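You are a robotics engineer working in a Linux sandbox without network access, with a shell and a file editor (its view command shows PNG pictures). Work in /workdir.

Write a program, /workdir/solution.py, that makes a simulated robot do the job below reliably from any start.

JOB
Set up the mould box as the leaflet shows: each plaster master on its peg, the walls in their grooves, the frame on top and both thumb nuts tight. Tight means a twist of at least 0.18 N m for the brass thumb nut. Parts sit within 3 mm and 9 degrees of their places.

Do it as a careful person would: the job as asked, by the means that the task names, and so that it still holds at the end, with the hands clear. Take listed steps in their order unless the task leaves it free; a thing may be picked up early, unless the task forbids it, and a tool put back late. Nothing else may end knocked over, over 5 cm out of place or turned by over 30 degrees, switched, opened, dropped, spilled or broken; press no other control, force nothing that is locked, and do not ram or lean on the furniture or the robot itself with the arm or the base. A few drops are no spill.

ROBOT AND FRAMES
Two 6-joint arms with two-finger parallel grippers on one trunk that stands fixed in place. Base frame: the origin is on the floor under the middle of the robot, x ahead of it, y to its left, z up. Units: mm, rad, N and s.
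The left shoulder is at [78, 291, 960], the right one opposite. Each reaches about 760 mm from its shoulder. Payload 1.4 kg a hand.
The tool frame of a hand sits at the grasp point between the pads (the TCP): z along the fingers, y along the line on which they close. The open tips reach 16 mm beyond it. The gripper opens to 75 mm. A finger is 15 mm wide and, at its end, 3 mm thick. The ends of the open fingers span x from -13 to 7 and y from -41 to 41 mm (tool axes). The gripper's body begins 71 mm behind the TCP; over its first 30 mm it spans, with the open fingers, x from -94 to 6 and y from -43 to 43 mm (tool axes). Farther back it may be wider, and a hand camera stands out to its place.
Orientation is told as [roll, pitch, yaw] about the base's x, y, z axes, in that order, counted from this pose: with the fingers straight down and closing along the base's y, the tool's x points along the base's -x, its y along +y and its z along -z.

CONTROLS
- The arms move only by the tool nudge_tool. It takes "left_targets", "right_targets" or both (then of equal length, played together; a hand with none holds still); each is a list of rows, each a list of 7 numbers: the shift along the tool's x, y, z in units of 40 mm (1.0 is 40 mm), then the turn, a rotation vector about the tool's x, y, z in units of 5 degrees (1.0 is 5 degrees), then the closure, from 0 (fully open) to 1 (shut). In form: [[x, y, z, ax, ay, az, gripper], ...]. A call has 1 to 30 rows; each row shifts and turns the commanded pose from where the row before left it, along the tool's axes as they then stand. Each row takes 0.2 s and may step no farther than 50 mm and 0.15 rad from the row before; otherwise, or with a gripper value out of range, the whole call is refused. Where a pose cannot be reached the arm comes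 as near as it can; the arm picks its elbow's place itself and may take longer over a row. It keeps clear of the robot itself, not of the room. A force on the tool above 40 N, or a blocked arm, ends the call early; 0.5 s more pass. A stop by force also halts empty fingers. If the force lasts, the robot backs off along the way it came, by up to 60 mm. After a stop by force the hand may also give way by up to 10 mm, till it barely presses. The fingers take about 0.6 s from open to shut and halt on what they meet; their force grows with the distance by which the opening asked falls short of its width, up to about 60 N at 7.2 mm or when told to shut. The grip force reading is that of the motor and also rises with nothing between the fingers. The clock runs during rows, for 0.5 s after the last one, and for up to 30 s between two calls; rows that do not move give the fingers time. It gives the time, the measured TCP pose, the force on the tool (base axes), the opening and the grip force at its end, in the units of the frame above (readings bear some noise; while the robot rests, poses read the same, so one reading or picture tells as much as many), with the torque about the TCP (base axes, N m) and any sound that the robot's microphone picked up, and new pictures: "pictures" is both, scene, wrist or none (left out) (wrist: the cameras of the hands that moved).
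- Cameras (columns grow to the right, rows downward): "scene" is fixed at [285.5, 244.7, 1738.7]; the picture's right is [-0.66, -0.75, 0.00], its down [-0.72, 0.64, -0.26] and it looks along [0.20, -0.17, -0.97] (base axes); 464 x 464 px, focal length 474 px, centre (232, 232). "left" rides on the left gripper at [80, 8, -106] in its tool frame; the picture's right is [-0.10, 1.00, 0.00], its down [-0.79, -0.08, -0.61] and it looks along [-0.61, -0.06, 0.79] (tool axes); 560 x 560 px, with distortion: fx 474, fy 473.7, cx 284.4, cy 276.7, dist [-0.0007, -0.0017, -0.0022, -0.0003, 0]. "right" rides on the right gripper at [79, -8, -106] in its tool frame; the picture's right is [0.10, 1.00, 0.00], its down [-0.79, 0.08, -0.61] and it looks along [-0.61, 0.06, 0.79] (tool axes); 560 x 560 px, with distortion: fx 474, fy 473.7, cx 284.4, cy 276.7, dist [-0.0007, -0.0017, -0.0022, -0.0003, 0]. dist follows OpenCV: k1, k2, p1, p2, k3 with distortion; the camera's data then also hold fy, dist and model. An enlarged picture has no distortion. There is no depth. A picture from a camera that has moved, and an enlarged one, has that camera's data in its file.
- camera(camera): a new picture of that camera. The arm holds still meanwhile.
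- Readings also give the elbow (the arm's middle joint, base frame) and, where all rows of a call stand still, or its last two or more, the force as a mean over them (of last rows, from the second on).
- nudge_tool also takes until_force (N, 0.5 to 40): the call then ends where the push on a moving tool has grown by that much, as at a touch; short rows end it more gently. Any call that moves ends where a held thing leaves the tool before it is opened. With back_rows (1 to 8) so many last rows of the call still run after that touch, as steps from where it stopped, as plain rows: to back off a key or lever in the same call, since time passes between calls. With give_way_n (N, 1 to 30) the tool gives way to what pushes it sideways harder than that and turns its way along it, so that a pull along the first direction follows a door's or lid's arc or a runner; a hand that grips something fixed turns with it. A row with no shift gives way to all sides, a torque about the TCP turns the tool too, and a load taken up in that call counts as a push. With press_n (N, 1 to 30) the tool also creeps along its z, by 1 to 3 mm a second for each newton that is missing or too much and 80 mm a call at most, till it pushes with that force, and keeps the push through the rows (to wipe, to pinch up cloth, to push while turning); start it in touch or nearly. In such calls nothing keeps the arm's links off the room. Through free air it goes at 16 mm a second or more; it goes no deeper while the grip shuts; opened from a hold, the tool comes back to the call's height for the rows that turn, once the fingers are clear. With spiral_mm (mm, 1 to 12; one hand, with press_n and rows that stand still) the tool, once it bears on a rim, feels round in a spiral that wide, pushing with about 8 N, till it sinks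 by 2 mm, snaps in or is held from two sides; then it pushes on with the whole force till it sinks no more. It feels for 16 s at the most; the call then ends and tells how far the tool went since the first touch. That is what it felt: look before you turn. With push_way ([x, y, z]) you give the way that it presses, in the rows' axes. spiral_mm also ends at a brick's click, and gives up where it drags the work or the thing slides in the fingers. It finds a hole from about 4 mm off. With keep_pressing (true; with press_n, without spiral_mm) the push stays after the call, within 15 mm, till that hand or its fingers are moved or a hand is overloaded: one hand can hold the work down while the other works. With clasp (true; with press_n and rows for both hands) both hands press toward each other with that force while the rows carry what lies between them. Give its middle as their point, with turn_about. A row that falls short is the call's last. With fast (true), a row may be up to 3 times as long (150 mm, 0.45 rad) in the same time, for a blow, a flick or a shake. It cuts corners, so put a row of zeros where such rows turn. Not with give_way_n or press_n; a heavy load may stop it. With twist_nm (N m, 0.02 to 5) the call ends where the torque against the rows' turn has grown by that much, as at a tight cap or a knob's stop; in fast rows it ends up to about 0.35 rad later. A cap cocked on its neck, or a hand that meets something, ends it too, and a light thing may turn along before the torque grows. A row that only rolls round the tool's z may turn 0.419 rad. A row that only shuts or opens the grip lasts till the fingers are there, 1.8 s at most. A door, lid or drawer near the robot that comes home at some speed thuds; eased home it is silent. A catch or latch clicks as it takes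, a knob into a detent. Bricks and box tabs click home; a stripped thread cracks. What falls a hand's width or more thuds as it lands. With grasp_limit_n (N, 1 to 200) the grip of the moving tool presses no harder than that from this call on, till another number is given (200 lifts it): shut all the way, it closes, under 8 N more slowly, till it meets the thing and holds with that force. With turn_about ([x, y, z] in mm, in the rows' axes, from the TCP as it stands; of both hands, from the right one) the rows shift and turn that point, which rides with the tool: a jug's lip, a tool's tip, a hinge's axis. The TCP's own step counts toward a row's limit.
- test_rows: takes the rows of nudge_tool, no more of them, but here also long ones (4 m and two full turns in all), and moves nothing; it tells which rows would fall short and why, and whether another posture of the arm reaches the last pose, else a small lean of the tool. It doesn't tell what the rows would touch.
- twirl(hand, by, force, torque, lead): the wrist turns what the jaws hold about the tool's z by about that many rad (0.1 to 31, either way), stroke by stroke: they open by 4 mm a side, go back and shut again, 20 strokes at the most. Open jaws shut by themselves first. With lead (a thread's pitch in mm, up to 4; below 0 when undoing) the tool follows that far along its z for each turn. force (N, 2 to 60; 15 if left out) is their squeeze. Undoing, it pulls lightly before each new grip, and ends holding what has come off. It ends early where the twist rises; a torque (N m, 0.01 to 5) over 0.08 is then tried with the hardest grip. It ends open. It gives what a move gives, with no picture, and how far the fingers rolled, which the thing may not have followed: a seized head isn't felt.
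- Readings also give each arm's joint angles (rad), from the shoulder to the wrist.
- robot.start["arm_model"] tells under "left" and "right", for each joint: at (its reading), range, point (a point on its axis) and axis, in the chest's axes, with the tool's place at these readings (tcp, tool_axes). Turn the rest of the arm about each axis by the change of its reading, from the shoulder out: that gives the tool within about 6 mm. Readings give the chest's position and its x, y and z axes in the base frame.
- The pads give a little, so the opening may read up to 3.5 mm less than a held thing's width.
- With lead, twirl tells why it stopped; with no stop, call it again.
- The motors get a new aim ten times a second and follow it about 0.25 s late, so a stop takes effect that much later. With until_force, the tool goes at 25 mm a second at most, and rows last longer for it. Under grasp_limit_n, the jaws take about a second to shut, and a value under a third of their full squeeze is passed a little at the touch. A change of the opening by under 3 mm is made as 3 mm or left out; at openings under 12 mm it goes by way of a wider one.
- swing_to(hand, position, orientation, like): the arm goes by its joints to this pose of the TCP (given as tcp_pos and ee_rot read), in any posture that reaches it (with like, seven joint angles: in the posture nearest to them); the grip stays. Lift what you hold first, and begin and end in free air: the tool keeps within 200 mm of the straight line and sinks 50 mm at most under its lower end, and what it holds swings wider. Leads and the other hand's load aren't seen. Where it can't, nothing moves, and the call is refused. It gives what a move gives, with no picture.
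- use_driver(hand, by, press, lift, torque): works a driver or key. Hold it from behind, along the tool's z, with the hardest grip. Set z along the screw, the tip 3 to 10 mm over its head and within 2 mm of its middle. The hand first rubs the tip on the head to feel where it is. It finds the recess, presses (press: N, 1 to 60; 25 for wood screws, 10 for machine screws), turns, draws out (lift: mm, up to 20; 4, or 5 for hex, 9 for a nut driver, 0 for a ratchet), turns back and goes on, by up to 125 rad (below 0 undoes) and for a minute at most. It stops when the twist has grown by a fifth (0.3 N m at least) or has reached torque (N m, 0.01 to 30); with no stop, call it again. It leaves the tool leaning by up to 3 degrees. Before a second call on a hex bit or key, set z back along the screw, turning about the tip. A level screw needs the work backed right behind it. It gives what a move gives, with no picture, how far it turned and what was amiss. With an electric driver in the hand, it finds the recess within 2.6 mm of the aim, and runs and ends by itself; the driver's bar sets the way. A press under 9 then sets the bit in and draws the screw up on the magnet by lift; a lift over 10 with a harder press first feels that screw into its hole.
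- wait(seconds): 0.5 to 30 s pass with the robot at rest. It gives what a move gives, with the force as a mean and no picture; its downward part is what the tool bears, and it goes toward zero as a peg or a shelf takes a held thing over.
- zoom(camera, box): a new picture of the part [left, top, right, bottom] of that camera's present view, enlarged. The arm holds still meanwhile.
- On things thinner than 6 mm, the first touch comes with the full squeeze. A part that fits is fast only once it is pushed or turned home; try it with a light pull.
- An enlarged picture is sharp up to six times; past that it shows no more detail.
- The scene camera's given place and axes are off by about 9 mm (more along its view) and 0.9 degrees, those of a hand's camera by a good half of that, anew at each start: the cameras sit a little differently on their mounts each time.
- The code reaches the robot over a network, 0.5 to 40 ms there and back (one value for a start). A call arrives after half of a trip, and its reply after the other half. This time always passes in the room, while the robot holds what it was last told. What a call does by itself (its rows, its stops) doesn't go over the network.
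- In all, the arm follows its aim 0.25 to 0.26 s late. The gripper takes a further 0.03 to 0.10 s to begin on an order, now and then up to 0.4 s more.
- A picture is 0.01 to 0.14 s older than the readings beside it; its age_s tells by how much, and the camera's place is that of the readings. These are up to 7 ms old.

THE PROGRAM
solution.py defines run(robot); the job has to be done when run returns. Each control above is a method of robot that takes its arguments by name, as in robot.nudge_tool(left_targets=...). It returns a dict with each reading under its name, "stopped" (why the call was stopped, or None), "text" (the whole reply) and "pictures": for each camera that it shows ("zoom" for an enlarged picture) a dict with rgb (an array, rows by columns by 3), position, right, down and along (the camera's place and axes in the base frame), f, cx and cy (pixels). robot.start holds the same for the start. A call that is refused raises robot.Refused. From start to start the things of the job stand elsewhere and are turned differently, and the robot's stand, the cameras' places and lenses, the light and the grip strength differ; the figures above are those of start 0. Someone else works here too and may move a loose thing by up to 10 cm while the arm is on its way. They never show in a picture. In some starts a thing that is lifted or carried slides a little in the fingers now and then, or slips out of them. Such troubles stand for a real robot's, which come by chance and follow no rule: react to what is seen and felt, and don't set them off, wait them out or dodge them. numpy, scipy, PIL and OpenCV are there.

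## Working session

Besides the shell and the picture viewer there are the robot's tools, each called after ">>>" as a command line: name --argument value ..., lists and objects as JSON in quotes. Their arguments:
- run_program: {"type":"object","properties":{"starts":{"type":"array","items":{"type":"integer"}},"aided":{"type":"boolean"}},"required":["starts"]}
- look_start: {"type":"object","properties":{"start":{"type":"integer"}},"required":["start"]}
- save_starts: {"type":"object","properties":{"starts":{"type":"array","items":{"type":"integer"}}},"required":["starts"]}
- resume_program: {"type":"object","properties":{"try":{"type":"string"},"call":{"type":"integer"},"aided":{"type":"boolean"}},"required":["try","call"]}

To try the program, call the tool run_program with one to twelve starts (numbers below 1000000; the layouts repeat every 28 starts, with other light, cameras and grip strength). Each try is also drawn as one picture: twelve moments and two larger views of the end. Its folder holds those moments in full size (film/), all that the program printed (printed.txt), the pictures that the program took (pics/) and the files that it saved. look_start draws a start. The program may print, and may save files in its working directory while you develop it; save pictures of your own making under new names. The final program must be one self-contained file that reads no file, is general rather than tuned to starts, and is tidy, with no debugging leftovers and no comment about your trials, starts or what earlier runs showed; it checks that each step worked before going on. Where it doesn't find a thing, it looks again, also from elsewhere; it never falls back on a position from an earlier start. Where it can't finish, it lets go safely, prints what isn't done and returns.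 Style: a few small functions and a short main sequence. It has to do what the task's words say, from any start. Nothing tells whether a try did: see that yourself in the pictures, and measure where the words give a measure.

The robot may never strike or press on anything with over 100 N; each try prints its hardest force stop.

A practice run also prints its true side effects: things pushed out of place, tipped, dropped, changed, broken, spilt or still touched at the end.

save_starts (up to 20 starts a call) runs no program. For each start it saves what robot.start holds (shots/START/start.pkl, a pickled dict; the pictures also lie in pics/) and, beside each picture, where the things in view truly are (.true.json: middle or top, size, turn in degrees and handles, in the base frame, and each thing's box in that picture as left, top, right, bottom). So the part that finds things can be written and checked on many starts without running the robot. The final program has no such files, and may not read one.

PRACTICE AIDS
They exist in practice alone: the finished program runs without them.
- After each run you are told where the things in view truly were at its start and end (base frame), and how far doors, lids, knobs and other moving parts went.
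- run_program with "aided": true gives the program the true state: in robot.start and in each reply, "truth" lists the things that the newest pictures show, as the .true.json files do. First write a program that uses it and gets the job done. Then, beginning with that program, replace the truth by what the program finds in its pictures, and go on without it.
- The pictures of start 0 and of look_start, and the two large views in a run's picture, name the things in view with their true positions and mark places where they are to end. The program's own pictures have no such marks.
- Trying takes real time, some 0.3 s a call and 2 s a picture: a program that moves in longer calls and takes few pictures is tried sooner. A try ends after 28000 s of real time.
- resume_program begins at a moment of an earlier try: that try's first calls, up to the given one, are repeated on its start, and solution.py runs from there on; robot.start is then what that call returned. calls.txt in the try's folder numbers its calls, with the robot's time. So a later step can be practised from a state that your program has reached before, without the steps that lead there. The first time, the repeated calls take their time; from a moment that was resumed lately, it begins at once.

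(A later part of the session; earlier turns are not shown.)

```bash
cd /workdir && cat src/f_bench.py src/g_plan.py
```

```text
# ---------------------------------------------------------------- the bench

PALM = [CORNERS * [50, 45, 15] + [-44, 0, -86], CORNERS * [55, 60, 70] + [-40, 0, -171],
        np.array([(x, y, z) for x, z in ((0, -100), (60, -90), (97, -92), (112, -111), (85, -140), (0, -140)) for y in (-32, 32)])]
TRUNK = skin(block(10, 200, 760, 1100, 110), 15)
LEAFLET = np.array([(193 * s, y, 265 * s) for s in np.linspace(0, 1, 30) for y in np.linspace(-214, 214, 37)]
                   + [(193 * s, y, z) for s in np.linspace(0, 1, 14) for z in np.arange(0, 265 * s, 15) for y in (-214, 214)])
ROOM, SEEN, NOWHERE = 640.0, 0.45, flat(-2000, 0)
STANDING = (5, 5, 0, 0, 0, 0.1)
SURVEY = [(260, 110, 990, -1.5, 0), (340, 220, 1020, -1.2, 0.2), (340, 330, 990, -1.2, 0.2), (420, 165, 1020, 0, 0.2),
          (520, 165, 990, 0, 0.4), (520, 385, 990, 0, 0.4), (420, 385, 990, 0.8, 0.2), (260, 275, 990, 1.5, 0),
          (280, 385, 990, 0.4, 0)]


class Thing:
    """A thing that rides on its base: another thing, a hand, or None for the table."""

    def __init__(self, name, shape, T, base=None):
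        self.name, self.shape, self.seat = name, shape, None
        self.put(T, base)

    def put(self, T, base=None):
        self.base, self.local = base, inv(base.T) @ T if base else T

    @property
    def T(self):
        return self.base.T @ self.local if self.base else self.local


@functools.lru_cache(maxsize=None)
def hand_planes(width):
    return [(hull_planes(s), s.min(0), s.max(0)) for s in PALM + finger_solids(width)]


def clearance(points, T, width, load=None, enough=25.0):
    """The room between the hand at pose T, with a load given as shape and place in the hand, and all around it."""
    palm = at(T, np.concatenate(PALM))
    room = min(enough, palm[:, 2].min() - TABLE + 2, ROOM - abs(palm[:, 1]).max())
    local = at(inv(T), points)
    for planes, low, high in hand_planes(round(width)):
        near = local[((local > low - room) & (local < high + room)).all(1)]
        room = (near @ planes[:, :3].T + planes[:, 3]).max(1).min(initial=room)
    if load:
        local = at(inv(load[1]), local)
        for middle, half in load[0].boxes:
            room = (abs(local - middle) - half).max(1).min(initial=room)
    return room


class Bench:
    """The arms and what is known of the things on the table."""

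    def __init__(self, robot):
        self.arms = self.left, self.right = Arm(robot, "left"), Arm(robot, "right")
        self.things, self.fixed, self.pulled = [Thing(name, shape, NOWHERE) for name, shape in KINDS], TRUNK, 0.0
        self.plate, self.holder, self.rest, self.frame = self.things[:4]
        self.station_cost = 0.0
        for wall, y in zip(self.all_of(LONG_WALL, SHORT_WALL), SLOTS):
            wall.put(NOWHERE @ flat(0, y, 0, SLOT_FLOOR), self.holder)
        for arm in self.arms:
            arm.error[6:8] = self.left.error[6:8]
            arm.place_view(View(robot.start["pictures"][arm.name]))
            arm.swing(arm.q)

    def other(self, arm):
        return self.right if arm is self.left else self.left

    def all_of(self, *shapes):
        return [t for t in self.things if t.shape in shapes]

    def loose(self):
        return [t for t in self.things if t.seat is None]

    def small(self):
        return [t for t in self.loose() if t.shape in SMALL_SHAPES]

    def open_seats(self):
        return [(shape, seat) for shape, seat in SEATS if not any(t.seat is seat for t in self.things)]

    def riders(self, body):
        return [t for t in self.things if t.base is body]

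    def load(self, arm):
        return next((t for t in self.things if t.base is arm), None)

    def points(self, *without):
        """Points on all that a hand must keep clear of."""
        return np.concatenate([self.fixed] + [at(t.T, t.shape.skin) for t in self.things if t not in without])

    def solids(self, *without):
        """What may hide edges or stand too close to them."""
        return [box_planes(t.T, box + [[0, 0, 0], [1, 1, 0]]) for t in self.things if t not in without for box in t.shape.boxes]

    def fit(self, thing, T, views, spread, reach):
        """Fits a thing, with the walls and the frame that ride on it, from a guess at its pose."""
        about = thing.base.T @ pose(PAD) if thing.base in self.arms else None
        was = thing.local
        thing.put(T, thing.base)
        riders = [(t.shape, t.local, self.solids(t)) for t in self.things if t.base is thing and t.shape not in SMALL_SHAPES]
        found = fit(thing.shape, T, views, spread, reach, self.solids(thing), about, riders)
        thing.local = was
        return found

    def park(self, arm):
        home = downward((240, 380 * arm.side, 960), 0)
        if norm(gap(arm.tool, home)[:3]) > 30:
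            self.carry(arm, home)

    def carry(self, arm, T):
        """Takes the hand to pose T over everything, no higher than it must."""
        load = self.load(arm)
        points, start = self.points(load), arm.tool
        lowest = TABLE + 32 + (start[2, 3] - load.T[2, 3] if load else 16)
        load = load and (load.shape, load.local)
        for height in np.arange(max(min(start[2, 3], T[2, 3]), lowest), 1030, 12):
            ends = [raised(U, max(height - U[2, 3], 0)) for U in (start, T)]
            poses = [arm.true_pose(q) for q in arm.arc(ends[1], ends[0], fine=3)]
            rooms = [clearance(points, U, arm.width, load) for U in [ends[0], *poses]]
            if min(rooms) >= (min(14, rooms[0] - 2, rooms[-1] - 2) if min(rooms[0], rooms[-1]) > 8 else 14):
                break
        path = (arm.line(ends[0]) if height > start[2, 3] else []) + arm.arc(ends[1], ends[0])
        arm.follow(path + (arm.line(T, ends[1]) if height > T[2, 3] else []))
        expect(norm(gap(arm.tool, T)[:3]) < 35, f"the {arm.name} hand fell short")
        note(arm.name, "carry", T[:3, 3].round(), "h", height, "room", min(rooms), "miss", gap(arm.tool, T)[:3])  #dbg

    def look_round(self, arm):
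        """Pictures of this arm's half of the table."""
        self.park(self.other(arm))
        arm.grip(JAW)
        views = []
        for x, y, z, yaw, lean in SURVEY:
            self.carry(arm, downward((x, y * arm.side, z), yaw * arm.side, lean))
            views.append(arm.look())
        arm.calibrate(views)
        return views

    def free_cells(self, *without):
        """Where on the map a thing may stand that hasn't been found."""
        cells = ((MAP > self.mat[0] - 8) & (MAP < self.mat[1] + [100, 8])).all(2)
        cells &= (abs((MAP - self.leaflet[:2, 3]) @ self.leaflet[:2, :2] - [200, 0]) > [205, 225]).any(2)
        return cells & ~covered([(t.shape, t.T) for t in self.things if t not in without], 6)

    def survey(self):
        """Looks over the whole table and finds the things that are not where they were."""
        self.find(self.look_round(self.left) + self.look_round(self.right))

    def find(self, views):
        self.mat, self.leaflet = find_mat(views), find_leaflet(views)
        self.fixed = np.r_[TRUNK, at(self.leaflet, LEAFLET)]
        T = front_ahead(find_flat(PLATE, views, TABLE, self.free_cells(*self.things))[0][0], views)
        flipped = self.riders(self.plate) and T[:3, 0] @ self.plate.T[:3, 0] < 0
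        self.confirm(self.plate, views, [T @ flat(0, 0, np.pi, 0) if flipped else T])
        if self.frame.seat is None:
            self.find_frame(views)
        if self.riders(self.holder):
            self.find_holder(views)
        for shape in (LONG_WALL, SHORT_WALL):
            walls = self.missing(views, shape)
            for wall, (T, _) in zip(walls, walls and find_flat(shape, views, TABLE, self.free_cells(*self.small()), len(walls))):
                wall.put(T)
        small = self.missing(views, *SMALL_SHAPES)
        for thing, (T, _) in zip(small, small and find_small([t.shape for t in small], views, self.free_cells(), self.solids())):
            thing.put(T)

    def confirm(self, thing, views, guesses=()):
        """Puts a thing where it fits best, of its old place and the guesses, and tells whether it shows there."""
        T, score = best(self.fit(thing, T, nearest_views(views, T), STANDING, 4) for T in [thing.T, *guesses])
        note(" there?", thing.name, gap(thing.T, T)[:3], score)  #dbg
        if score > SEEN:
            thing.put(T, thing.base)
        return score > SEEN

    def find_frame(self, views):
        cells = self.free_cells(self.rest, *self.loose())
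        cells &= ~covered([(PLATE, self.plate.T)], 6)
        if not self.confirm(self.frame, views, [find_flat(FRAME, views, TABLE + z, cells)[0][0] for z in (REST_TOP, 0)]):
            self.frame.put(NOWHERE)
        elif self.frame.base is None and self.frame.T[2, 3] > TABLE + 7:
            self.rest.put(levelled(self.frame.T, TABLE))

    def find_holder(self, views):
        """Finds the holder by the walls that stand in it."""
        walls = self.riders(self.holder)
        kin = [wall for wall in walls if wall.shape is walls[0].shape]
        found = find_flat(kin[0].shape, views, TABLE + SLOT_FLOOR, self.free_cells(self.holder, *walls, *self.small()), len(kin))
        guesses = [T @ flat(0, 0, turn, 0) @ inv(wall.local) for T, _ in found for turn in (0, np.pi) for wall in kin]
        self.confirm(self.holder, views, [T for T in guesses if T[:3, 1] @ T[:3, 3] > 0])

    def missing(self, views, *shapes):
        """The loose things of these shapes that have to be sought on the table."""
        lost = [t for t in self.loose() if t.shape in shapes and not (t.base and self.confirm(t, views))]
        for thing in lost:
            thing.put(NOWHERE)
        return lost


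# ---------------------------------------------------------------- grips and plans

Grip = collections.namedtuple("Grip", "T held width extra cost")
Plan = collections.namedtuple("Plan", "cost thing arm grip start goal")
TIPS = np.array([(6, 0, 16), (-5, 0, 16), (-11, 0, 10), (-19, 0, 0)])
PAD = np.array([-1, 0, 10])
RELEASE, MARGIN, HOPELESS = 6.0, 15.0, 20.0
SEATS = [(WALL_BLOCK, flat(-26, 17, 0, PLATE_TOP)), (DOUBLE_STEP, flat(28, 15, 0, PLATE_TOP)),
         (COLUMN, flat(24, -19, 0, PLATE_TOP)), (FLOOR, flat(-28, -16, 0, PLATE_TOP)),
         (LONG_WALL, flat(0, 39, 0, GROOVE_FLOOR)), (LONG_WALL, flat(0, -39, np.pi, GROOVE_FLOOR)),
         (SHORT_WALL, flat(-59, 0, np.pi / 2, GROOVE_FLOOR)), (SHORT_WALL, flat(59, 0, np.pi / 2, GROOVE_FLOOR)),
         (FRAME, flat(0, 0, 0, WALL_TOP)), (NUT, flat(-STUD_X, 0, 0, FRAME_TOP)), (NUT, flat(STUD_X, 0, 0, FRAME_TOP))]


def grip(point, yaw, width, lean=0.0, cost=0.0, extra=20.0, skew=0.0, short=0.0):
    """A tool pose on a thing: the pads' middle is over the point and their lowest corner is at its height.

    To reach farther the pads may stop short of the point, or come askew and turn the thing as they shut.
    """
    R = downward((0, 0, 0), 0, lean)[:3, :3]
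    held = flat(*point[:2], yaw, point[2]) @ pose((-short - R[0] @ PAD, 0, -(TIPS @ R[2]).min()), R)
    return Grip(flat(0, 0, skew, 0) @ held, held, width, extra, cost + 2 * abs(lean) + 6 * abs(skew) + short / 3)


def small_grips(sides, low, high, fetching):
    grips = [grip((0, 0, low), yaw, width, lean, cost) for yaw, width, cost in sides
             for lean in ([0, -0.25, 0.25, 0.45, 0.62, 0.72] if fetching else [0])]
    return grips + [grip((0, 0, high), yaw, width, lean, cost + 1, 30, skew, short) for yaw, width, cost in sides * fetching
                    for lean in (0.62, 0.72, 0.8, 0.87, 0.91, 0.95) for skew in (0, -0.25, 0.25) for short in (0, 2)]


def all_grips(fetching):
    """For each shape, its grips apart from those that its symmetry gives."""
    quarter, both = np.pi / 2, (0, np.pi)
    return {WALL_BLOCK: small_grips([(0, 13, 0), (quarter, 38, 0.5)], 4, 9, fetching),
            DOUBLE_STEP: small_grips([(k * quarter, 25, 0.3 * (1 - k % 2)) for k in range(4)], 3, 4, fetching),
            COLUMN: small_grips([(0, 21, 0)], 6, 14, fetching),
            FLOOR: small_grips([(0, 25, 0)], 3, 4, fetching),
            NUT: small_grips([(0, 26, 0)], 5, 7, fetching),
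            LONG_WALL: [grip((5, 0, 20), np.pi, 6), grip((-5, 0, 20), 0, 6)],
            SHORT_WALL: [grip((0, 0, 28), 0, 6)],
            FRAME: [grip((0, 39.5, z), yaw, 13, 0, 2 * (z > 0)) for yaw in both for z in (-9, 1)]
            + [grip((72.5, 0, -4), quarter + yaw, 39, lean, 4) for yaw in both for lean in (0.3, 0.45, 0.6)],
            PLATE: [grip((x, 52.25 * s, 9.5), yaw, 19.5, 0, abs(x) / 50, 4.5) for x in (-45, 0, 45) for s in (1, -1) for yaw in both]
            + [grip((80.25 * s, 0, 9.5), quarter + yaw, 35.5, 0, 1, 4.5) for s in (1, -1) for yaw in both]}


SEATING_GRIPS, FETCHING_GRIPS = all_grips(False), all_grips(True)
TOP_GRIPS = {LONG_WALL: [grip((0, 0, 36), yaw, 6, extra=24) for yaw in (0, np.pi)], SHORT_WALL: [grip((0, 0, 36), 0, 6)]}


def turns(shape):
    """The turns that leave a shape as it is."""
    return flat(0, 0, np.arange(0, 2 * np.pi - 0.01, shape.period), 0)


def reach_cost(arm, T, margin=0.0):
    """What it costs to come down to tool poses: more near the end of the reach, and hopeless beyond it."""
    slack = np.minimum(arm.slack(T), arm.slack(raised(T, 50)) + 6) - margin
    return np.where(slack > 0, 4 * np.exp(-abs(slack) / 12) + 4 * np.exp(-abs(slack) / 4), HOPELESS - slack / 3)


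def least_reach_cost(arm, shape, T, g, margin=0.0):
    return np.min([reach_cost(arm, T @ turn @ g.T, margin) for turn in turns(shape)], axis=0)


def room_above(points, T, width):
    return min(clearance(points, raised(T, dz), width, enough=12) for dz in (0, 25, 60))


def effort(arm, T, width, points):
    """The cost of coming down to a tool pose among other things."""
    cost = float(reach_cost(arm, T))
    if cost >= HOPELESS:
        return cost
    room = room_above(points, T, width) if at(T, TIPS)[:, 2].min() > TABLE else 0
    return cost + (8 * np.exp(-room / 3) if room > 1.5 else HOPELESS)


def easiest(arm, shape, T, held, width, points):
    """The cost and the pose of the like-looking turn of pose T that is easiest for a grip."""
    return min(((effort(arm, T @ turn @ held, width, points), T @ turn) for turn in turns(shape)), key=lambda o: o[0])


def ways(bench, thing, T, grips, extra=12.0, without=()):
    """For each arm and grip, the cost of holding a thing at pose T, and the turn of T to take."""
    points = bench.points(thing, *without)
    for arm, g in itertools.product(bench.arms, grips[thing.shape]):
        cost, U = easiest(arm, thing.shape, T, g.T, g.width + min(g.extra, extra), points)
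        yield Plan(cost + g.cost, thing, arm, g, U, U)


def cheapest(plans):
    return min(plans, key=lambda plan: plan.cost, default=Plan(np.inf, *[None] * 5))


def direct_plan(bench, thing, goal):
    """The cheapest way to take a thing to a goal in one grip."""
    pairs = zip(ways(bench, thing, thing.T, SEATING_GRIPS), ways(bench, thing, goal, SEATING_GRIPS, RELEASE))
    return cheapest(pick._replace(cost=pick.cost + place.cost, goal=place.goal) for pick, place in pairs)


def relay_plan(bench, thing, goal, keep_clear=(), picks=None):
    """The cheapest way to take a thing to a free spot from which it can go to the goal in one grip."""
    radius, points = norm(thing.shape.size[:2]), bench.points(thing)
    taken = [(t.shape, t.T) for t in bench.things if t is not thing] + [(HOLDER, handy_holder(bench)), *keep_clear]
    free = ~covered(taken, radius + 18)
    free &= (MAP[..., 0] > bench.mat[0, 0] + radius + 5) & (MAP[..., 0] < 540) & (abs(MAP[..., 1]) < 400)
    x, y = MAP[::8, ::8][free[::8, ::8]].T
    spots = flat(x[:, None], y[:, None], np.arange(0, 2 * np.pi, np.pi / 9)).reshape(-1, 4, 4)
    crowded = cKDTree(points[:, :2]).query(spots[:, :2, 3])[0] - radius
    onward = np.min([way.cost + least_reach_cost(way.arm, thing.shape, spots, way.grip, MARGIN)
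                     for way in ways(bench, thing, goal, SEATING_GRIPS, RELEASE)], axis=0)
    onward += norm(spots[:, :2, 3] - thing.T[:2, 3]) / 200 + 12 * np.exp(-crowded / 12)
    plans = []
    for pick in picks or sorted(ways(bench, thing, thing.T, FETCHING_GRIPS), key=lambda way: way.cost)[:6]:
        tools = spots @ pick.grip.held
        costs = onward + reach_cost(pick.arm, tools) + abs(wrap(yaw_of(spots) - yaw_of(pick.start))) / 3
        for k in np.argsort(costs)[:400:10]:
            put = effort(pick.arm, tools[k], pick.grip.width + RELEASE, points)
            if max(put, pick.cost) < HOPELESS:
                plans.append(pick._replace(cost=pick.cost + costs[k] + put, goal=spots[k]))
    return cheapest(plans)


def slides(start, goals, count=9):
    """Level poses along the way from a start to each goal."""
    share = np.linspace(0, 1, count)
    x, y, z = np.moveaxis(start[:3, 3] + share[:, None] * (goals[..., None, :3, 3] - start[:3, 3]), -1, 0)
    return flat(x, y, yaw_of(start) + share * wrap(yaw_of(goals) - yaw_of(start))[..., None], z)


def room_beside(shape, poses, points):
    """How far points lie outside a shape's footprint, for each pose and point."""
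    local = (points[:, :2] - poses[..., None, :2, 3]) @ poses[..., :2, :2]
    return (abs(local) - shape.size[:2]).max(-1)


def drag_plan(bench, body, handle, goals, costs):
    """The best way to slide a body by a handle to one of the goals, and the small things that are in its way."""
    small, riders = bench.small(), [body, *bench.riders(body)]
    big = bench.points(*small, *riders)
    big = np.unique(big[big[:, 2] < TABLE + 25, :2] // 12, axis=0) * 12 + 6
    paths = slides(body.T, goals)
    room = np.array([room_beside(body.shape, path, big).min(-1, initial=99) for path in paths])
    costs = costs + 500 * (room.min(1) < np.minimum(room[:, 0] - 2, 14)) + 4 * np.exp(-room[:, -1] / 12)
    swept = room_beside(body.shape, paths, np.array([t.T[:3, 3] for t in small]).reshape(-1, 3)).min(1)
    swept = swept < [norm(t.shape.size[:2]) + 13 for t in small]
    plans, points = [], bench.points(*small, *riders)
    for way in ways(bench, handle, handle.T, SEATING_GRIPS, without=small):
        tools = paths @ inv(body.T) @ way.start @ way.grip.T
        reach = reach_cost(way.arm, tools).max(1)
        total = way.cost + costs + reach + 1.5 * swept.sum(1) + 1e3 * (np.maximum(reach, way.cost) >= HOPELESS)
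        k = total.argmin()
        if total[k] < 1e3 and room[k].min() > min(room[k, 0] - 2, 8) and min(room_above(points, T, way.grip.width + RELEASE) for T in tools[k, 1:]) > 6:
            plans.append((way._replace(cost=total[k], goal=goals[k]), list(itertools.compress(small, swept[k]))))
    return min(plans, key=lambda plan: plan[0].cost, default=(cheapest([]), []))


def holder_too_far(bench):
    """By how much the holder stands farther off than is handy."""
    distance = min(norm(bench.holder.T[:2, 3] - (50, 300 * arm.side)) for arm in bench.arms)
    return max(distance - 395, 0) if len(bench.riders(bench.holder)) > 1 else 0


def handy_holder(bench):
    return bench.holder.T @ flat(0, -holder_too_far(bench), 0, 0)


def seating_cost(bench, plates, margin=0.0):
    """For poses of the plate, what it costs to bring the parts that are not yet on it to their seats."""
    total = 0
    for shape, seat in bench.open_seats():
        thing = next(t for t in bench.loose() if t.shape is shape)
        start = handy_holder(bench) @ thing.local if thing.base is bench.holder else thing.T
        relay = 3 if shape in SMALL_SHAPES else np.inf
        total += np.min([min(least_reach_cost(arm, shape, start, g), relay) + g.cost
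                         + least_reach_cost(arm, shape, plates @ seat, g, margin) for arm in bench.arms for g in SEATING_GRIPS[shape]], axis=0)
    return total


def station_plan(bench):
    """How to slide the plate to where the hands reach all its seats well."""
    T = bench.plate.T
    x, y, turn = (a.ravel() for a in np.meshgrid(np.arange(320, 520, 20), np.arange(-20, 180, 20), np.arange(-6, 7) * 0.22))
    goals = flat(x, y, yaw_of(T) + turn)[x > bench.mat[0, 0] + 80]
    moved = norm(goals[:, :2, 3] - T[:2, 3]) / 150 + abs(wrap(yaw_of(goals) - yaw_of(T)))
    return drag_plan(bench, bench.plate, bench.plate, goals, seating_cost(bench, goals, MARGIN) + moved)


def holder_plan(bench, distance):
    """How to slide the holder along its length by about a distance, by the nearest short wall in it."""
    holder, shifts = bench.holder, distance * np.linspace(0.5, 1, 11)
    handle = min(bench.riders(holder), key=lambda t: t.local[1, 3])
    return drag_plan(bench, holder, handle, holder.T @ flat(0, shifts, 0, 0), abs(shifts - distance) / 2)
```

```bash
cd /workdir && cat src/h_skills.py src/i_main.py src/dbg.py; cat dev/build.sh dev/e15.py dev/k.sh dev/f.sh
```

```text
# ---------------------------------------------------------------- seeing from near by

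IN_HAND = (1.0, 0.3, 1.5, 0.008, 0.03, 0.015)
SLID = (5, 0.3, 6, 0.008, 0.2, 0.015)


def sight(bench, view, thing, reach, spread=STANDING, others=()):
    """Corrects a thing's pose by a view, with other guesses if it fits poorly; tells whether it shows."""
    T, score = bench.fit(thing, thing.T, [view], spread, reach)
    if score < 0.75:
        T, score = best([(T, score + 0.03)] + [bench.fit(thing, U, [view], spread, reach) for U in others])
    note(" load" if thing.base in bench.arms else " sight", thing.name, gap(thing.T, T)[:3], np.degrees(gap(thing.T, T)[3:]), "s", score, versus(Thing(thing.name, thing.shape, T)))  #dbg
    show(view, [(thing.shape, T)], bench.solids(thing))  #dbg
    seen = score > (0.6 if thing is bench.plate else SEEN)
    if seen:
        thing.put(T, thing.base)
    return seen


def seek(bench, view, thing):
    """Finds a thing near the place where it was."""
    others = [thing.T @ flat(x, y, 0, 0) for x, y in ring(8, 6)]
    if thing.shape in SMALL_SHAPES:
        others += [thing.T @ flat(0, 0, turn, 0) for turn in np.arange(np.pi / 4, thing.shape.period - 0.01, np.pi / 4)]
    expect(sight(bench, view, thing, 5, others=others), f"the {thing.name} is not where it was", Lost)


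def slid_poses(arm, T, along, down, turns):
    """A load's pose T after it has slid in the fingers in each of these ways, and how unlikely that is."""
    pad = arm.tool @ pose(PAD)
    ahead = np.cross(pad[:3, 1], -UP)
    ways = np.array(list(itertools.product(along, down, turns)))
    turned = {turn: nudged(pad, [0, 0, 0, 0, turn, 0]) @ inv(pad) @ T for turn in turns}
    return np.array([pose(x * ahead - z * UP) @ turned[turn] for x, z, turn in ways]), abs(ways) @ [0.1, 0.006, 0.7]


def fit_load(bench, arm, view):
    """Finds by its edges how the load lies in the fingers."""
    thing = bench.load(arm)
    T, score = bench.fit(thing, thing.T, [view], IN_HAND, 2.5)
    if score < 0.65:
        turns = (0,) if thing.shape in SMALL_SHAPES else (0, -0.2, 0.2, -0.4, 0.4)
        guesses = slid_poses(arm, thing.T, (0,), (3, 6, 9, 13), turns)[0]
        U, other = best(bench.fit(thing, U, [view], SLID if len(turns) > 1 else IN_HAND, 3) for U in guesses)
        note(" SLID" if other > max(0.6, score + 0.15) else " slid?", gap(thing.T, U)[:3], np.degrees(gap(thing.T, U)[3:]), "s", score, other)  #dbg
        if other > max(0.6, score + 0.15):
            T, score = U, other
    note(" load", thing.name, gap(thing.T, T)[:3], np.degrees(gap(thing.T, T)[3:]), "s", score, versus(Thing(thing.name, thing.shape, T)))  #dbg
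    show(view, [(thing.shape, T)], bench.solids(thing))  #dbg
    if score > SEEN:
        thing.put(T, arm)


def relief(view, points):
    """The picture's slopes at each set of points, scaled so that the product of two sets tells their likeness."""
    gy, gx = np.gradient(cv2.GaussianBlur(np.log(view.rgb.astype("f4").mean(2) + 10), (0, 0), 1.5))
    slope = np.dstack([gx, gy]) / (np.hypot(gx, gy)[..., None] + 0.01)
    values = view.sample(slope, view.project(points)).reshape(*points.shape[:-2], -1)
    values -= values.mean(-1, keepdims=True)
    return values / (norm(values)[..., None] + 1e-9)


def note_looks(thing, view):
    """Notes the pattern of a small load's face."""
    points = np.concatenate([skin(box + [[0], [0.4]], 0.8) for box in thing.shape.boxes])
    points = points[view.shows(at(thing.T, points), [box_planes(thing.T, box) for box in thing.shape.boxes])]
    points = np.random.default_rng(0).permutation(points)[:900]
    thing.looks = thing.local, points, relief(view, at(thing.T, points))


def track_load(arm, thing, view):
    """Finds by its pattern how a small load has slid since it was taken."""
    first, points, pattern = thing.looks
    poses, unlikely = slid_poses(arm, arm.tool @ first, np.arange(-3, 4) * 0.6, np.arange(-2, 24) * 0.5, np.arange(-3, 4) * 0.07)
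    likeness = relief(view, points @ poses[:, :3, :3].transpose(0, 2, 1) + poses[:, None, :3, 3]) @ pattern
    k = np.argmax(likeness - unlikely)
    note(" load" if unlikely[k] < 0.01 else " load SLID", thing.name, gap(arm.tool @ first, poses[k])[:3], np.degrees(gap(arm.tool @ first, poses[k])[3:]), "ncc", likeness[k], likeness[unlikely.argmin()], versus(Thing(thing.name, thing.shape, poses[k])))  #dbg
    if likeness[k] > 0.3:
        thing.put(poses[k], arm)
    show(view, [(thing.shape, thing.T)], ())  #dbg


def check_load(bench, arm, view):
    """Makes sure that the hand still holds its load, and finds out how it lies in the fingers."""
    thing = bench.load(arm)
    expect(arm.width > thing.width - 3, f"the {thing.name} slipped out of the fingers", Lost)
    if thing.looks:
        return track_load(arm, thing, view)
    fit_load(bench, arm, view)
    if thing.shape in SMALL_SHAPES:
        note_looks(thing, view)


# ---------------------------------------------------------------- picking and placing

def come_over(bench, arm, T):
    bench.park(bench.other(arm))
    arm.closure = 0.0
    bench.carry(arm, raised(T, 55))


def come_down(bench, plan, guide):
    """Lowers the open fingers round a thing, with a last look at it or at what it rides on."""
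    thing, arm, g = plan.thing, plan.arm, plan.grip
    points, T = bench.points(thing), thing.T @ g.T
    extra = max(g.extra * np.array([1, 0.8, 0.6]), key=lambda e: min(room_above(points, T, g.width + e), e / 2 + 0.1))
    height = next((h for h in (11, 18, 25) if clearance(points, raised(T, h), g.width + extra) > 7), 32)
    arm.closure = 1 - min(g.width + extra, JAW) / JAW
    arm.go(raised(T, height))
    arm.settle(raised(T, height), PAD, (1.5, 4.0, 0.03), 3)
    sight(bench, arm.look(), guide, 3)
    arm.settle(raised(thing.T @ g.T, height - 2), PAD, (min(extra / 7, 1.8), 4.0, 0.025), 4)
    arm.go(raised(thing.T @ g.T, 1), 6)
    arm.settle(thing.T @ g.T, PAD, (1.8, 1.3, 0.03), 3)


def grasp(bench, plan, force):
    """Shuts the fingers on a thing where it stands, and returns its pose in the hand."""
    thing, arm, g = plan.thing, plan.arm, plan.grip
    note("GRASP", thing.name, arm.name, "cost", plan.cost, "at", thing.T[:2, 3], "lean", np.arccos(-g.T[2, 2]), "to", plan.goal[:2, 3])  #dbg
    thing.put(plan.start, thing.base)
    come_over(bench, arm, thing.T @ g.T)
    seek(bench, arm.look(), thing)
    moved = gap(plan.start, thing.T)
    expect(norm(moved[:3]) < 8 and (thing.shape.period < 1 or abs(moved[5]) < 0.15), f"the {thing.name} has moved")
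    come_down(bench, plan, thing)
    miss = inv(arm.tool @ pose(PAD)) @ thing.T @ g.T @ pose(PAD)
    arm.grip(0, grasp_limit_n=force)
    note("  grasp miss", miss[:3, 3], np.degrees(rotvec(miss[:3, :3])))  #dbg
    expect(abs(arm.width - g.width) < 3.5, f"the fingers missed the {thing.name}", Lost)
    thing.width = arm.width
    squared = pose(PAD + miss[:3, 3] * [1, 0, 1], rot(rotvec(miss[:3, :3]) * [0, 1, 0]))
    return squared @ pose(-PAD) @ inv(g.held)


def pick(bench, plan):
    """Takes a thing and lifts it a little."""
    thing, arm = plan.thing, plan.arm
    thing.local, thing.base = grasp(bench, plan, 25 if thing.shape in SMALL_SHAPES else 45), arm
    thing.looks = None
    arm.go(raised(arm.tool, 24), 12)
    check_load(bench, arm, arm.look())


def let_go(arm, thing, T, base=None, extra=RELEASE):
    """Eases the arm, opens the fingers and lifts them off."""
    thing.put(T, base)
    arm.play([arm.q])
    arm.grip(arm.width + extra + 0.5)
    arm.go(raised(arm.tool, 40), 14)


def put_down(bench, plan):
    """Stands the load on the table."""
    thing, arm = plan.thing, plan.arm
    bench.carry(arm, raised(plan.goal @ inv(thing.local), 22))
    check_load(bench, arm, arm.look())
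    arm.go(raised(plan.goal @ inv(thing.local), 8))
    arm.settle(raised(plan.goal @ inv(thing.local), 6), thing.local[:3, 3], (6, 4, 0.03), 2)
    arm.go(raised(levelled(thing.T, TABLE) @ inv(thing.local), -3), 4, False)
    note("  put at height", thing.T[2, 3] - TABLE)  #dbg
    let_go(arm, thing, levelled(thing.T, TABLE), extra=12)


def slide(bench, plan, body):
    """Slides a body over the table."""
    arm = plan.arm
    grasp(bench, plan, 55)
    held, whole = inv(body.T) @ arm.tool, gap(body.T, plan.goal)
    poses = slides(body.T, plan.goal, int(norm(whole[:3]) / 12 + abs(whole[5]) / 0.1) + 3)
    arm.follow([arm.towards(T @ held) for T in poses[1:]], False)
    note("  slid; miss", gap(arm.tool, plan.goal @ held)[:3], np.degrees(gap(arm.tool, plan.goal @ held)[3:]), "F", arm.push)  #dbg
    let_go(arm, body, levelled(arm.tool @ inv(held), TABLE), extra=min(plan.grip.extra, 12))
    arm.grip(JAW)
    seek(bench, arm.look(), plan.thing)


# ---------------------------------------------------------------- seating

RIMS = {SHORT_WALL: WALL_TOP, LONG_WALL: PLATE_TOP, FRAME: STUD_TOP, NUT: STUD_TOP}


def off_seat(bench, thing, seat):
    """The shift and the turn of a thing from its seat."""
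    return gap(np.eye(4), inv(bench.plate.T @ seat) @ thing.T)


def height_over(bench, thing, seat):
    """How high the highest corner of a thing's foot is over its seat."""
    foot = np.c_[oblong(*thing.shape.size[:2]), np.zeros(4)]
    return at(inv(bench.plate.T @ seat) @ thing.T, foot)[:, 2].max()


def observe(bench, arm):
    view = arm.look()
    check_load(bench, arm, view)
    sight(bench, view, bench.plate, 3)
    return view


def lower_in(bench, arm, seat):
    """Lowers the load past the rim of its seat, stirring where it catches."""
    thing = bench.load(arm)
    rim = RIMS.get(thing.shape, PEG_TOP) - seat[2, 3]

    def goal(height):
        return pose(arm.tool[:3, 0] * offset) @ raised(bench.plate.T @ seat, height) @ inv(thing.local)

    offset = 0
    bench.carry(arm, goal(rim + 30))
    seek(bench, observe(bench, arm), bench.plate)
    for attempt, offset in enumerate((0, 0, 1, -1, 2, -2)):
        arm.go(goal(rim + 7))
        observe(bench, arm)
        arm.settle(goal(rim + 3), thing.local[:3, 3], (0.5, 1.3, 0.01), 5)
        note("  before", off_seat(bench, thing, seat)[:3], np.degrees(off_seat(bench, thing, seat)[3:]))  #dbg
        arm.go(goal(rim - 5.5), 3, False)
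        note("  landed", off_seat(bench, thing, seat)[:3], np.degrees(off_seat(bench, thing, seat)[3:]), rim - height_over(bench, thing, seat))  #dbg
        if height_over(bench, thing, seat) > rim - 3.5:
            arm.stir(goal(rim - 5.5), 0.035 + 0.005 * attempt)
        observe(bench, arm)
        note("  TRY", attempt, thing.name, off_seat(bench, thing, seat)[:3], np.degrees(off_seat(bench, thing, seat)[3:]), "depth", rim - height_over(bench, thing, seat), "F", arm.push[:3])  #dbg
        if height_over(bench, thing, seat) < rim - 2.8:
            return goal
    arm.go(goal(rim + 25))
    raise Trouble(f"the {thing.name} would not go in")


def in_place(bench, view, thing):
    """Looks how a part sits on the plate; tells whether it is in its seat."""
    wall = thing.shape in (LONG_WALL, SHORT_WALL)
    thing.put(bench.plate.T @ thing.seat, bench.plate)
    leaning = [nudged(thing.T, [0, 0, 0, roll, 0, 0]) for roll in (-0.22, -0.11, 0.11, 0.22) if wall]
    seen = sight(bench, view, thing, 3, (0.7, 0.4, 1.5, 0.1, 0.02, 0.005) if wall else (1.5, 1.5, 1.5, 0.03, 0.03, 0.05), leaning)
    off = off_seat(bench, thing, thing.seat)
    note("  SITS", thing.name, seen, off[:3], np.degrees(off[3:]), versus(thing))  #dbg
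    return seen and norm(off[:3]) < 2.8


def straighten(bench, wall):
    """Shuts the fingers on the top of a wall that leans in its groove, which stands it upright."""
    wall.put(bench.plate.T @ wall.seat, bench.plate)
    plan = cheapest(ways(bench, wall, wall.T, TOP_GRIPS))
    note("STRAIGHTEN", wall.name, plan.cost)  #dbg
    expect(plan.cost < HOPELESS, f"a leaning {wall.name} is out of reach")
    wall.put(plan.start, bench.plate)
    come_over(bench, plan.arm, wall.T @ plan.grip.T)
    seek(bench, plan.arm.look(), bench.plate)
    come_down(bench, plan, bench.plate)
    plan.arm.grip(0, grasp_limit_n=10)
    let_go(plan.arm, wall, bench.plate.T @ wall.seat, bench.plate, 12)
    return plan.arm.look()


def keep_upright(bench, view):
    """Straightens the walls that a view shows leaning."""
    for wall in (t for t in bench.all_of(LONG_WALL, SHORT_WALL) if t.seat is not None):
        for _ in range(3):
            in_place(bench, view, wall)
            if abs(wall.T[2, 1]) > 0.07:
                view = straighten(bench, wall)
                sight(bench, view, bench.plate, 4)
            else:
                break


def seat_part(bench, plan, seat):
    thing, arm = plan.thing, plan.arm
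    turned = inv(bench.plate.T) @ plan.goal
    pick(bench, plan)
    checkpoint(bench, "picked " + thing.name)  #dbg
    goal = lower_in(bench, arm, turned)
    arm.go(goal(-4), 6, False)
    for size in (0.03, 0.04):
        if height_over(bench, thing, turned) > 2.5:
            note("  stuck at", height_over(bench, thing, turned))  #dbg
            arm.stir(goal(-4), size)
    note("  down", off_seat(bench, thing, turned)[:3], np.degrees(off_seat(bench, thing, turned)[3:]), "F", arm.push[:3])  #dbg
    let_go(arm, thing, bench.plate.T @ seat, bench.plate)
    thing.seat = seat
    view = arm.look()
    sight(bench, view, bench.plate, 4)
    note("SEATED", thing.name)  #dbg
    if not in_place(bench, view, thing):
        thing.seat = None
        raise Lost(f"the {thing.name} is not in its seat")
    if thing.shape is not FRAME:
        keep_upright(bench, view)


# ---------------------------------------------------------------- the job

MOST_TROUBLES = 12


def relay(bench, plan):
    expect(plan.arm, "a part is out of reach", Lost)
    pick(bench, plan)
    put_down(bench, plan)


def drag(bench, body, planner, plate=None):
    """Takes the small things out of a body's way and slides it."""
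    plan, in_the_way = planner()
    for _ in range(6):
        if in_the_way:
            thing = min(in_the_way, key=lambda t: t.T[0, 3])
            seat = next(seat for shape, seat in bench.open_seats() if shape is thing.shape)
            goal = (plan.goal if body is bench.plate else bench.plate.T) @ seat
            relay(bench, relay_plan(bench, thing, goal, [(body.shape, T) for T in slides(body.T, plan.goal)]))
            plan, in_the_way = planner()
    expect(plan.arm and not in_the_way, f"the {body.name} can't be moved")
    slide(bench, plan, body)


def slide_holder(bench, distance):
    before = bench.holder.T
    drag(bench, bench.holder, lambda: holder_plan(bench, distance))
    bench.pulled -= (inv(before) @ bench.holder.T)[1, 3]


def bring_plate(bench):
    """Slides the plate to where the hands reach it well, unless it stands there."""
    for _ in range(3):
        cost = seating_cost(bench, bench.plate.T, MARGIN / 2)
        if cost < bench.station_cost + 3 or cost < station_plan(bench)[0].cost + 0.5:
            bench.station_cost = min(cost, HOPELESS / 2)
            return
        drag(bench, bench.plate, lambda: station_plan(bench))


def fetch(bench, shape, seat):
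    """Brings a part of this shape within reach of one grip from its seat, and returns that plan."""
    parts = [t for t in bench.loose() if t.shape is shape]
    if shape is SHORT_WALL and len(parts) == 1 and parts[0].base is bench.holder and bench.pulled > 15:
        slide_holder(bench, bench.pulled)
    if shape is SHORT_WALL and bench.pulled > 15:
        parts = [max(parts, key=lambda t: t.T[0, 3])]
    for _ in range(3):
        plan = cheapest(direct_plan(bench, t, bench.plate.T @ seat) for t in parts)
        if plan.cost < (5 if shape in SMALL_SHAPES else HOPELESS if shape is FRAME else 10):
            break
        detour = relay_plan(bench, plan.thing, bench.plate.T @ seat)
        if holder_too_far(bench) > 25 and (plan.thing.base is bench.holder or plan.cost > HOPELESS and not detour.arm):
            slide_holder(bench, -holder_too_far(bench))
        elif plan.cost > HOPELESS or shape in SMALL_SHAPES and detour.cost < plan.cost:
            relay(bench, detour)
        else:
            break
    plan = cheapest(direct_plan(bench, t, bench.plate.T @ seat) for t in parts)
    expect(plan.cost < HOPELESS, f"the {plan.thing.name} is out of reach")
    return plan


def free_hand(bench, arm):
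    """Stands down what a hand still holds, and lifts the open hand clear."""
    thing = bench.load(arm)
    if thing and arm.width > thing.width - 3:
        seat = next(seat for shape, seat in bench.open_seats() if shape is thing.shape)
        held = Plan(0, thing, arm, Grip(None, inv(thing.local), thing.width, 0, 0), thing.T, None)
        plan = relay_plan(bench, thing, bench.plate.T @ seat, picks=[held])
        if plan.arm:
            return put_down(bench, plan)
    if thing:
        thing.put(NOWHERE)
    arm.grip(min(arm.width + 12, JAW))
    arm.go(raised(arm.tool, max(TABLE + 120 - arm.tool[2, 3], 0)))


def next_step(bench):
    shape, seat = bench.open_seats()[0]
    if not any(t.shape is LONG_WALL for t in bench.riders(bench.plate)):
        bring_plate(bench)
    seat_part(bench, fetch(bench, shape, seat), seat)
    checkpoint(bench, "seated")  #dbg


def work(bench, lost=True):
    """Fills the seats in the leaflet's order, looking round again whenever a thing is lost."""
    troubles = 0
    while bench.open_seats() and troubles < MOST_TROUBLES:
        try:
            if troubles:
                for arm in bench.arms:
                    free_hand(bench, arm)
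            if lost:
                bench.survey()
                checkpoint(bench, "survey")  #dbg
            lost = False
            while len(bench.open_seats()) > STOP_AT:
                next_step(bench)
            return
        except Trouble as trouble:
            note("TROUBLE", str(trouble))  #dbg
            checkpoint(bench, "trouble")  #dbg
            print(f"Trying again: {trouble}.")
            troubles, lost = troubles + 1, lost or isinstance(trouble, Lost)
import pickle, time
np.set_printoptions(precision=1, suppress=True, linewidth=220)
_LOG = open("log.txt", "w")
_V = []
_MOVES = []
_ROBOT = []
def note(*a):
    f = lambda x: round(float(x), 2) if isinstance(x, (float, np.floating)) else "(" + ",".join("%g" % (round(float(v), 1) + 0) for v in x) + ")" if isinstance(x, np.ndarray) and x.ndim == 1 else x
    print("%d" % _ROBOT[0].calls if _ROBOT else "", *map(f, a), file=_LOG, flush=True)
def keep_view(arm, view, before, found):
    n = len(_V); _V.append(1); view.n = n
    cv2.imwrite(f"v{n:03d}.png", view.rgb[:, :, ::-1])
    pickle.dump(dict(K=view.K, dist=view.dist, T=view.T, name=arm.name, q=arm.q, width=arm.width, tool=arm.tool, mount=arm.mount, told=arm.told,
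                     found=found is not None, truth=_ROBOT[0].truth if _ROBOT else None), open(f"v{n:03d}.pkl", "wb"))
    g = gap(before, view.T)
    if view.f < 500: note(" VIEW", n, "" if found else "NOGRID", gap(before @ inv(arm.mount), arm.tool)[:3])
class Spy:
    def __init__(s, robot):
        s.robot, s.calls, s.t, s.start, s.Refused = robot, 0, robot.start["t"], robot.start, robot.Refused
        s.truth = robot.start.get("truth"); _ROBOT[:] = [s]
    def __getattr__(s, name):
        def call(**k):
            r = getattr(s.robot, name)(**k); s.calls += 1; s.t = r.get("t", s.t)
            if r.get("truth") and r.get("pictures"): s.truth = r["truth"]
            odd = [l for l in r["text"].split("\n") if not l.startswith(("left_", "right_", "t:", "chest", "truth", "stops so far")) and "joints allow" not in l]
            if name not in ("camera", "zoom") and (odd or r.get("stopped")): note("TEXT", name, odd)
            return r
        return call
def truly(name, k=0):
    t = [t for t in _ROBOT[0].truth or [] if name in t["name"]]
    return t[k] if len(t) > k else None

import os, sys
def save(b, name):
    shapes = {id(v): k for k, v in globals().items() if isinstance(v, Shape)}
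    ref = lambda o: None if o is None else o.name if isinstance(o, Arm) else b.things.index(o)
    st = dict(arms=[{k: v for k, v in a.__dict__.items() if k != "robot"} for a in b.arms],
              things=[(t.name, shapes[id(t.shape)], t.local, ref(t.base), {k: v for k, v in t.__dict__.items() if k not in ("name", "shape", "local", "base")}) for t in b.things],
              rest={k: v for k, v in b.__dict__.items() if isinstance(v, (np.ndarray, float))}, named={k: b.things.index(v) for k, v in b.__dict__.items() if isinstance(v, Thing)}, calls=_ROBOT[0].calls)
    pickle.dump(st, open(f"ck_{_ROBOT[0].calls}.pkl", "wb")); note("CHECKPOINT", name); pickle.dump(_MOVES, open("moves.pkl", "wb"))
def restore(robot, path):
    st = pickle.load(open(path, "rb")); b = Bench.__new__(Bench); b.arms = []
    for d in st["arms"]:
        a = Arm.__new__(Arm); a.lead, a.kick = 0.8 * STICTION, STICTION.copy(); a.__dict__.update(d); a.robot = robot; b.arms.append(a)
    b.arms = b.left, b.right = tuple(b.arms); b.pulled = 0.0; b.__dict__.update(st["rest"])
    b.things = [Thing(n, globals()[s], T) for n, s, T, _, _ in st["things"]]
    for t, (*_, r, extra) in zip(b.things, st["things"]):
        t.base = None if r is None else getattr(b, r) if isinstance(r, str) else b.things[r]; t.__dict__.update(extra)
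        if t.seat is not None: t.seat = next(s for sh, s in SEATS if sh is t.shape and np.allclose(s, t.seat))
    for k, i in st["named"].items(): setattr(b, k, b.things[i])
    if robot: robot.calls = st["calls"]
    return b
def show(view, items, solids=()):
    pickle.dump([([k for k, v in globals().items() if v is sh][0], T, visible_edges(sh, T, view, solids)) for sh, T in items], open(f"o{view.n:03d}_{len(os.listdir('.'))}.pkl", "wb"))
def versus(thing):
    key = {"plate": "plate", "long wall": "long mould", "short wall": "short mould", "column": "column", "frame": "clamping"}.get(thing.name, thing.name)
    c = [t for t in _ROBOT[0].truth or [] if key in t["name"] and "centre" in t]
    if not c: return "-"
    mid = at(thing.T, [0, 0, thing.shape.size[2] / 2]) - [-12.3, 15.3, 0]
    t = min(c, key=lambda t: norm(mid - t["centre"]))
    return "T[%.1f,%.1f,%.1f y%.0f t%s]" % (*(mid - t["centre"]), np.degrees(wrap(yaw_of(thing.T) - np.radians(t.get("yaw", 0)), thing.shape.period)), t.get("tilt"))
def here(): return os.getcwd().split("start")[-1].split("_")[0]
def checkpoint(b,name): save(b,name)
#!/bin/bash
# build.sh [experiment file] : dev build with logging;  build.sh final : the clean program
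cd /workdir
if [ "$1" = final ]; then cat src/[a-z]_*.py | grep -v '#dbg$' > solution.py
else cat src/[a-z]_*.py src/dbg.py $1 > solution.py; fi
python3 -m py_compile solution.py && rm -rf __pycache__
STOP_AT=2;MOST_TROUBLES=3
def run(robot):
    robot=Spy(robot);b=Bench(robot);work(b);save(b,'end')
#!/bin/bash
# k.sh run [from to] : key lines, or all lines between two calls
d=$(ls -d /workdir/runs/$1* | head -1)
if [ -z "$2" ]; then grep -E "GRASP|TRY|SITS|STRAIGHT|TROUBLE|TEXT|STOP|SLID|stuck|unseen|slid;|NOGRID|NUT|RECOVER" $d/log.txt | cut -c1-${W:-150}
else awk -v a=$2 -v b=$3 '$1>=a && $1<=b' $d/log.txt | grep -v -E "${X:-pulse|CHECK}" | cut -c1-${W:-150}; fi
#!/bin/bash
# f.sh run k : the log from the last GRASP before the k-th TROUBLE up to it
d=$(ls -d /workdir/runs/$1 | head -1)
n=$(grep -n TROUBLE $d/log.txt | sed -n ${2}p | cut -d: -f1); m=$(head -$n $d/log.txt | grep -n -E "GRASP|STRAIGHTEN" | tail -1 | cut -d: -f1)
sed -n "${m},${n}p" $d/log.txt | grep -v -E "${X:-CHECK}" | tail -${N:-40} | cut -c1-${W:-130}
```

```bash
cd /workdir && ls runs | tail -12; for s in 7 13; do echo == $s; grep CHECKPOINT runs/023_start$s/log.txt | tail -3; dev/k.sh 023_start$s | grep -E "SITS|STRAIGHT|TROUBLE" | tail -22; done; tail -30 runs/023_start7/printed.txt
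```

```text
022_start2
022_start3
022_start7
022_start9
023_start0
023_start1
023_start13
023_start2
023_start7
023_start9
024_start1
025_start1
== 7
356 CHECKPOINT picked frame
380 CHECKPOINT seated
380 CHECKPOINT end
103   SITS wall block True (0,-0.1,0) (0.1,0,0) T[1.2,0.4,0.5 y-0 t0]
130   SITS double step True (-0.3,-0.3,-0.2) (0.3,0,-0.3) T[0.4,-0.2,-0.2 y1 t0]
160   SITS column True (0.2,-0.3,0.1) (0.1,0.2,-0.1) T[0.4,0.6,0.1 y7 t0]
188   SITS floor square True (0,-0.5,-0.2) (-0.2,0.1,0.2) T[0.3,0.3,-0.2 y0 t0]
228   SITS long wall True (-0.1,0,-0.2) (-0.1,-0.3,0.1) T[1.1,0.5,-0.2 y0 t0]
228   SITS long wall True (-0.1,0,-0.2) (-0.1,-0.3,0.1) T[1.1,0.5,-0.2 y0 t0]
257   SITS long wall True (0.2,0,-0.4) (-0.1,0.3,0) T[0.6,0.5,-0.4 y-0 t0]
257   SITS long wall True (0.2,0,-0.4) (-0.1,0.3,0) T[0.6,0.5,-0.4 y-0 t0]
257   SITS long wall True (0,0,-0.3) (-0.6,0.1,0) T[1.4,0.4,-0.3 y0 t0]
284   SITS short wall True (0,0,0.5) (0.1,-0.1,-0.1) T[0.2,0.7,0.5 y-0 t0]
284   SITS long wall True (-0.1,-0.4,0.1) (-12.2,0.5,-0.2) T[0.3,-0.2,-0.4 y-0 t13]
284 STRAIGHTEN long wall 0.16
296   SITS long wall True (0,0,-0.1) (0.1,0.1,-0.1) T[0.9,-0.1,-0.1 y-0 t0]
296   SITS long wall True (0.1,0,0.1) (-0.3,0,0) T[0.6,0.7,0.1 y-0 t0]
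296   SITS short wall False (0,0,0) (0,0,0) T[-0.5,0.4,0.0 y-0 t0]
340   SITS short wall True (0.1,0,0.7) (-0.1,0.2,0.1) T[1.3,0.5,-2.3 y-0 t1]
340   SITS long wall True (0.2,0,-0.2) (0.1,0,0) T[1.1,0.1,-0.2 y-0 t0]
340   SITS long wall True (0,0,0.5) (-0.8,-0.1,0) T[-0.0,1.1,0.5 y-0 t0]
340   SITS short wall False (0,0,0) (0,0,0) T[-0.3,0.5,0.0 y-0 t0]
340   SITS short wall True (0.1,0,0.6) (-0.1,0.2,0.1) T[1.3,0.5,-2.4 y-0 t1]
380   SITS frame True (-0.1,0,0.5) (0.6,-0.1,-0.1) T[1.2,0.2,0.5 y-0 t1]
== 13
372 CHECKPOINT picked frame
388 CHECKPOINT seated
388 CHECKPOINT end
88   SITS wall block True (-0.3,0,-0.3) (0.5,-0.2,-0.2) T[-0.1,1.3,0.2 y0 t0]
118   SITS double step True (0.5,0.3,-0.2) (0.1,0,0.1) T[1.0,2.0,-0.2 y1 t0]
171   SITS column True (-0.4,-0.1,-0.1) (0,-0.1,0) T[-0.3,1.0,-0.1 y10 t0]
223   SITS floor square True (-0.1,0,-0.3) (0,-0.1,-0.1) T[0.0,1.3,-0.3 y0 t0]
250   SITS long wall True (-0.1,0,-0.4) (0.1,-0.3,-0.1) T[0.2,0.5,-0.4 y0 t0]
250   SITS long wall True (-0.1,0,-0.4) (0.1,-0.3,-0.1) T[0.2,0.5,-0.4 y0 t0]
292   SITS long wall True (0.1,0,-0.2) (0,0.2,0.1) T[0.4,1.1,-0.2 y-0 t0]
292   SITS long wall True (0.1,0,-0.2) (0,0.2,0.1) T[0.4,1.1,-0.2 y-0 t0]
292   SITS long wall True (0,0,-0.3) (-0.1,0.5,0) T[0.7,0.4,-0.3 y0 t0]
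319   SITS short wall True (0.3,0,0.1) (0.1,0.8,0) T[-0.2,0.9,0.1 y-0 t0]
319   SITS long wall True (0.2,0,-0.6) (0,0.1,0) T[0.5,1.3,-0.6 y-0 t0]
319   SITS long wall True (-0.2,0,-0.4) (-0.3,0.4,0) T[0.7,0.9,-0.4 y1 t0]
319   SITS short wall True (0.3,0,0.1) (0.1,0.8,0) T[-0.2,0.9,0.1 y-0 t0]
359   SITS short wall True (0.2,0,-0.3) (0.1,0.5,-0.1) T[0.2,0.7,-0.3 y0 t0]
359   SITS long wall True (0.4,0,-0.5) (-0.2,0.2,0.1) T[0.3,0.7,-0.5 y-0 t0]
359   SITS long wall True (-0.1,0,0.1) (0.1,-0.1,0) T[0.5,1.0,0.1 y1 t0]
359   SITS short wall False (0,0,0) (0,0,0) T[-0.6,0.8,0.0 y1 t0]
359   SITS short wall True (0.2,0,0) (0,0.4,-0.1) T[0.2,0.7,0.0 y0 t0]
388   SITS frame True (0,0,0) (0,0.1,0) T[-0.8,0.8,-0.0 y0 t0]
```

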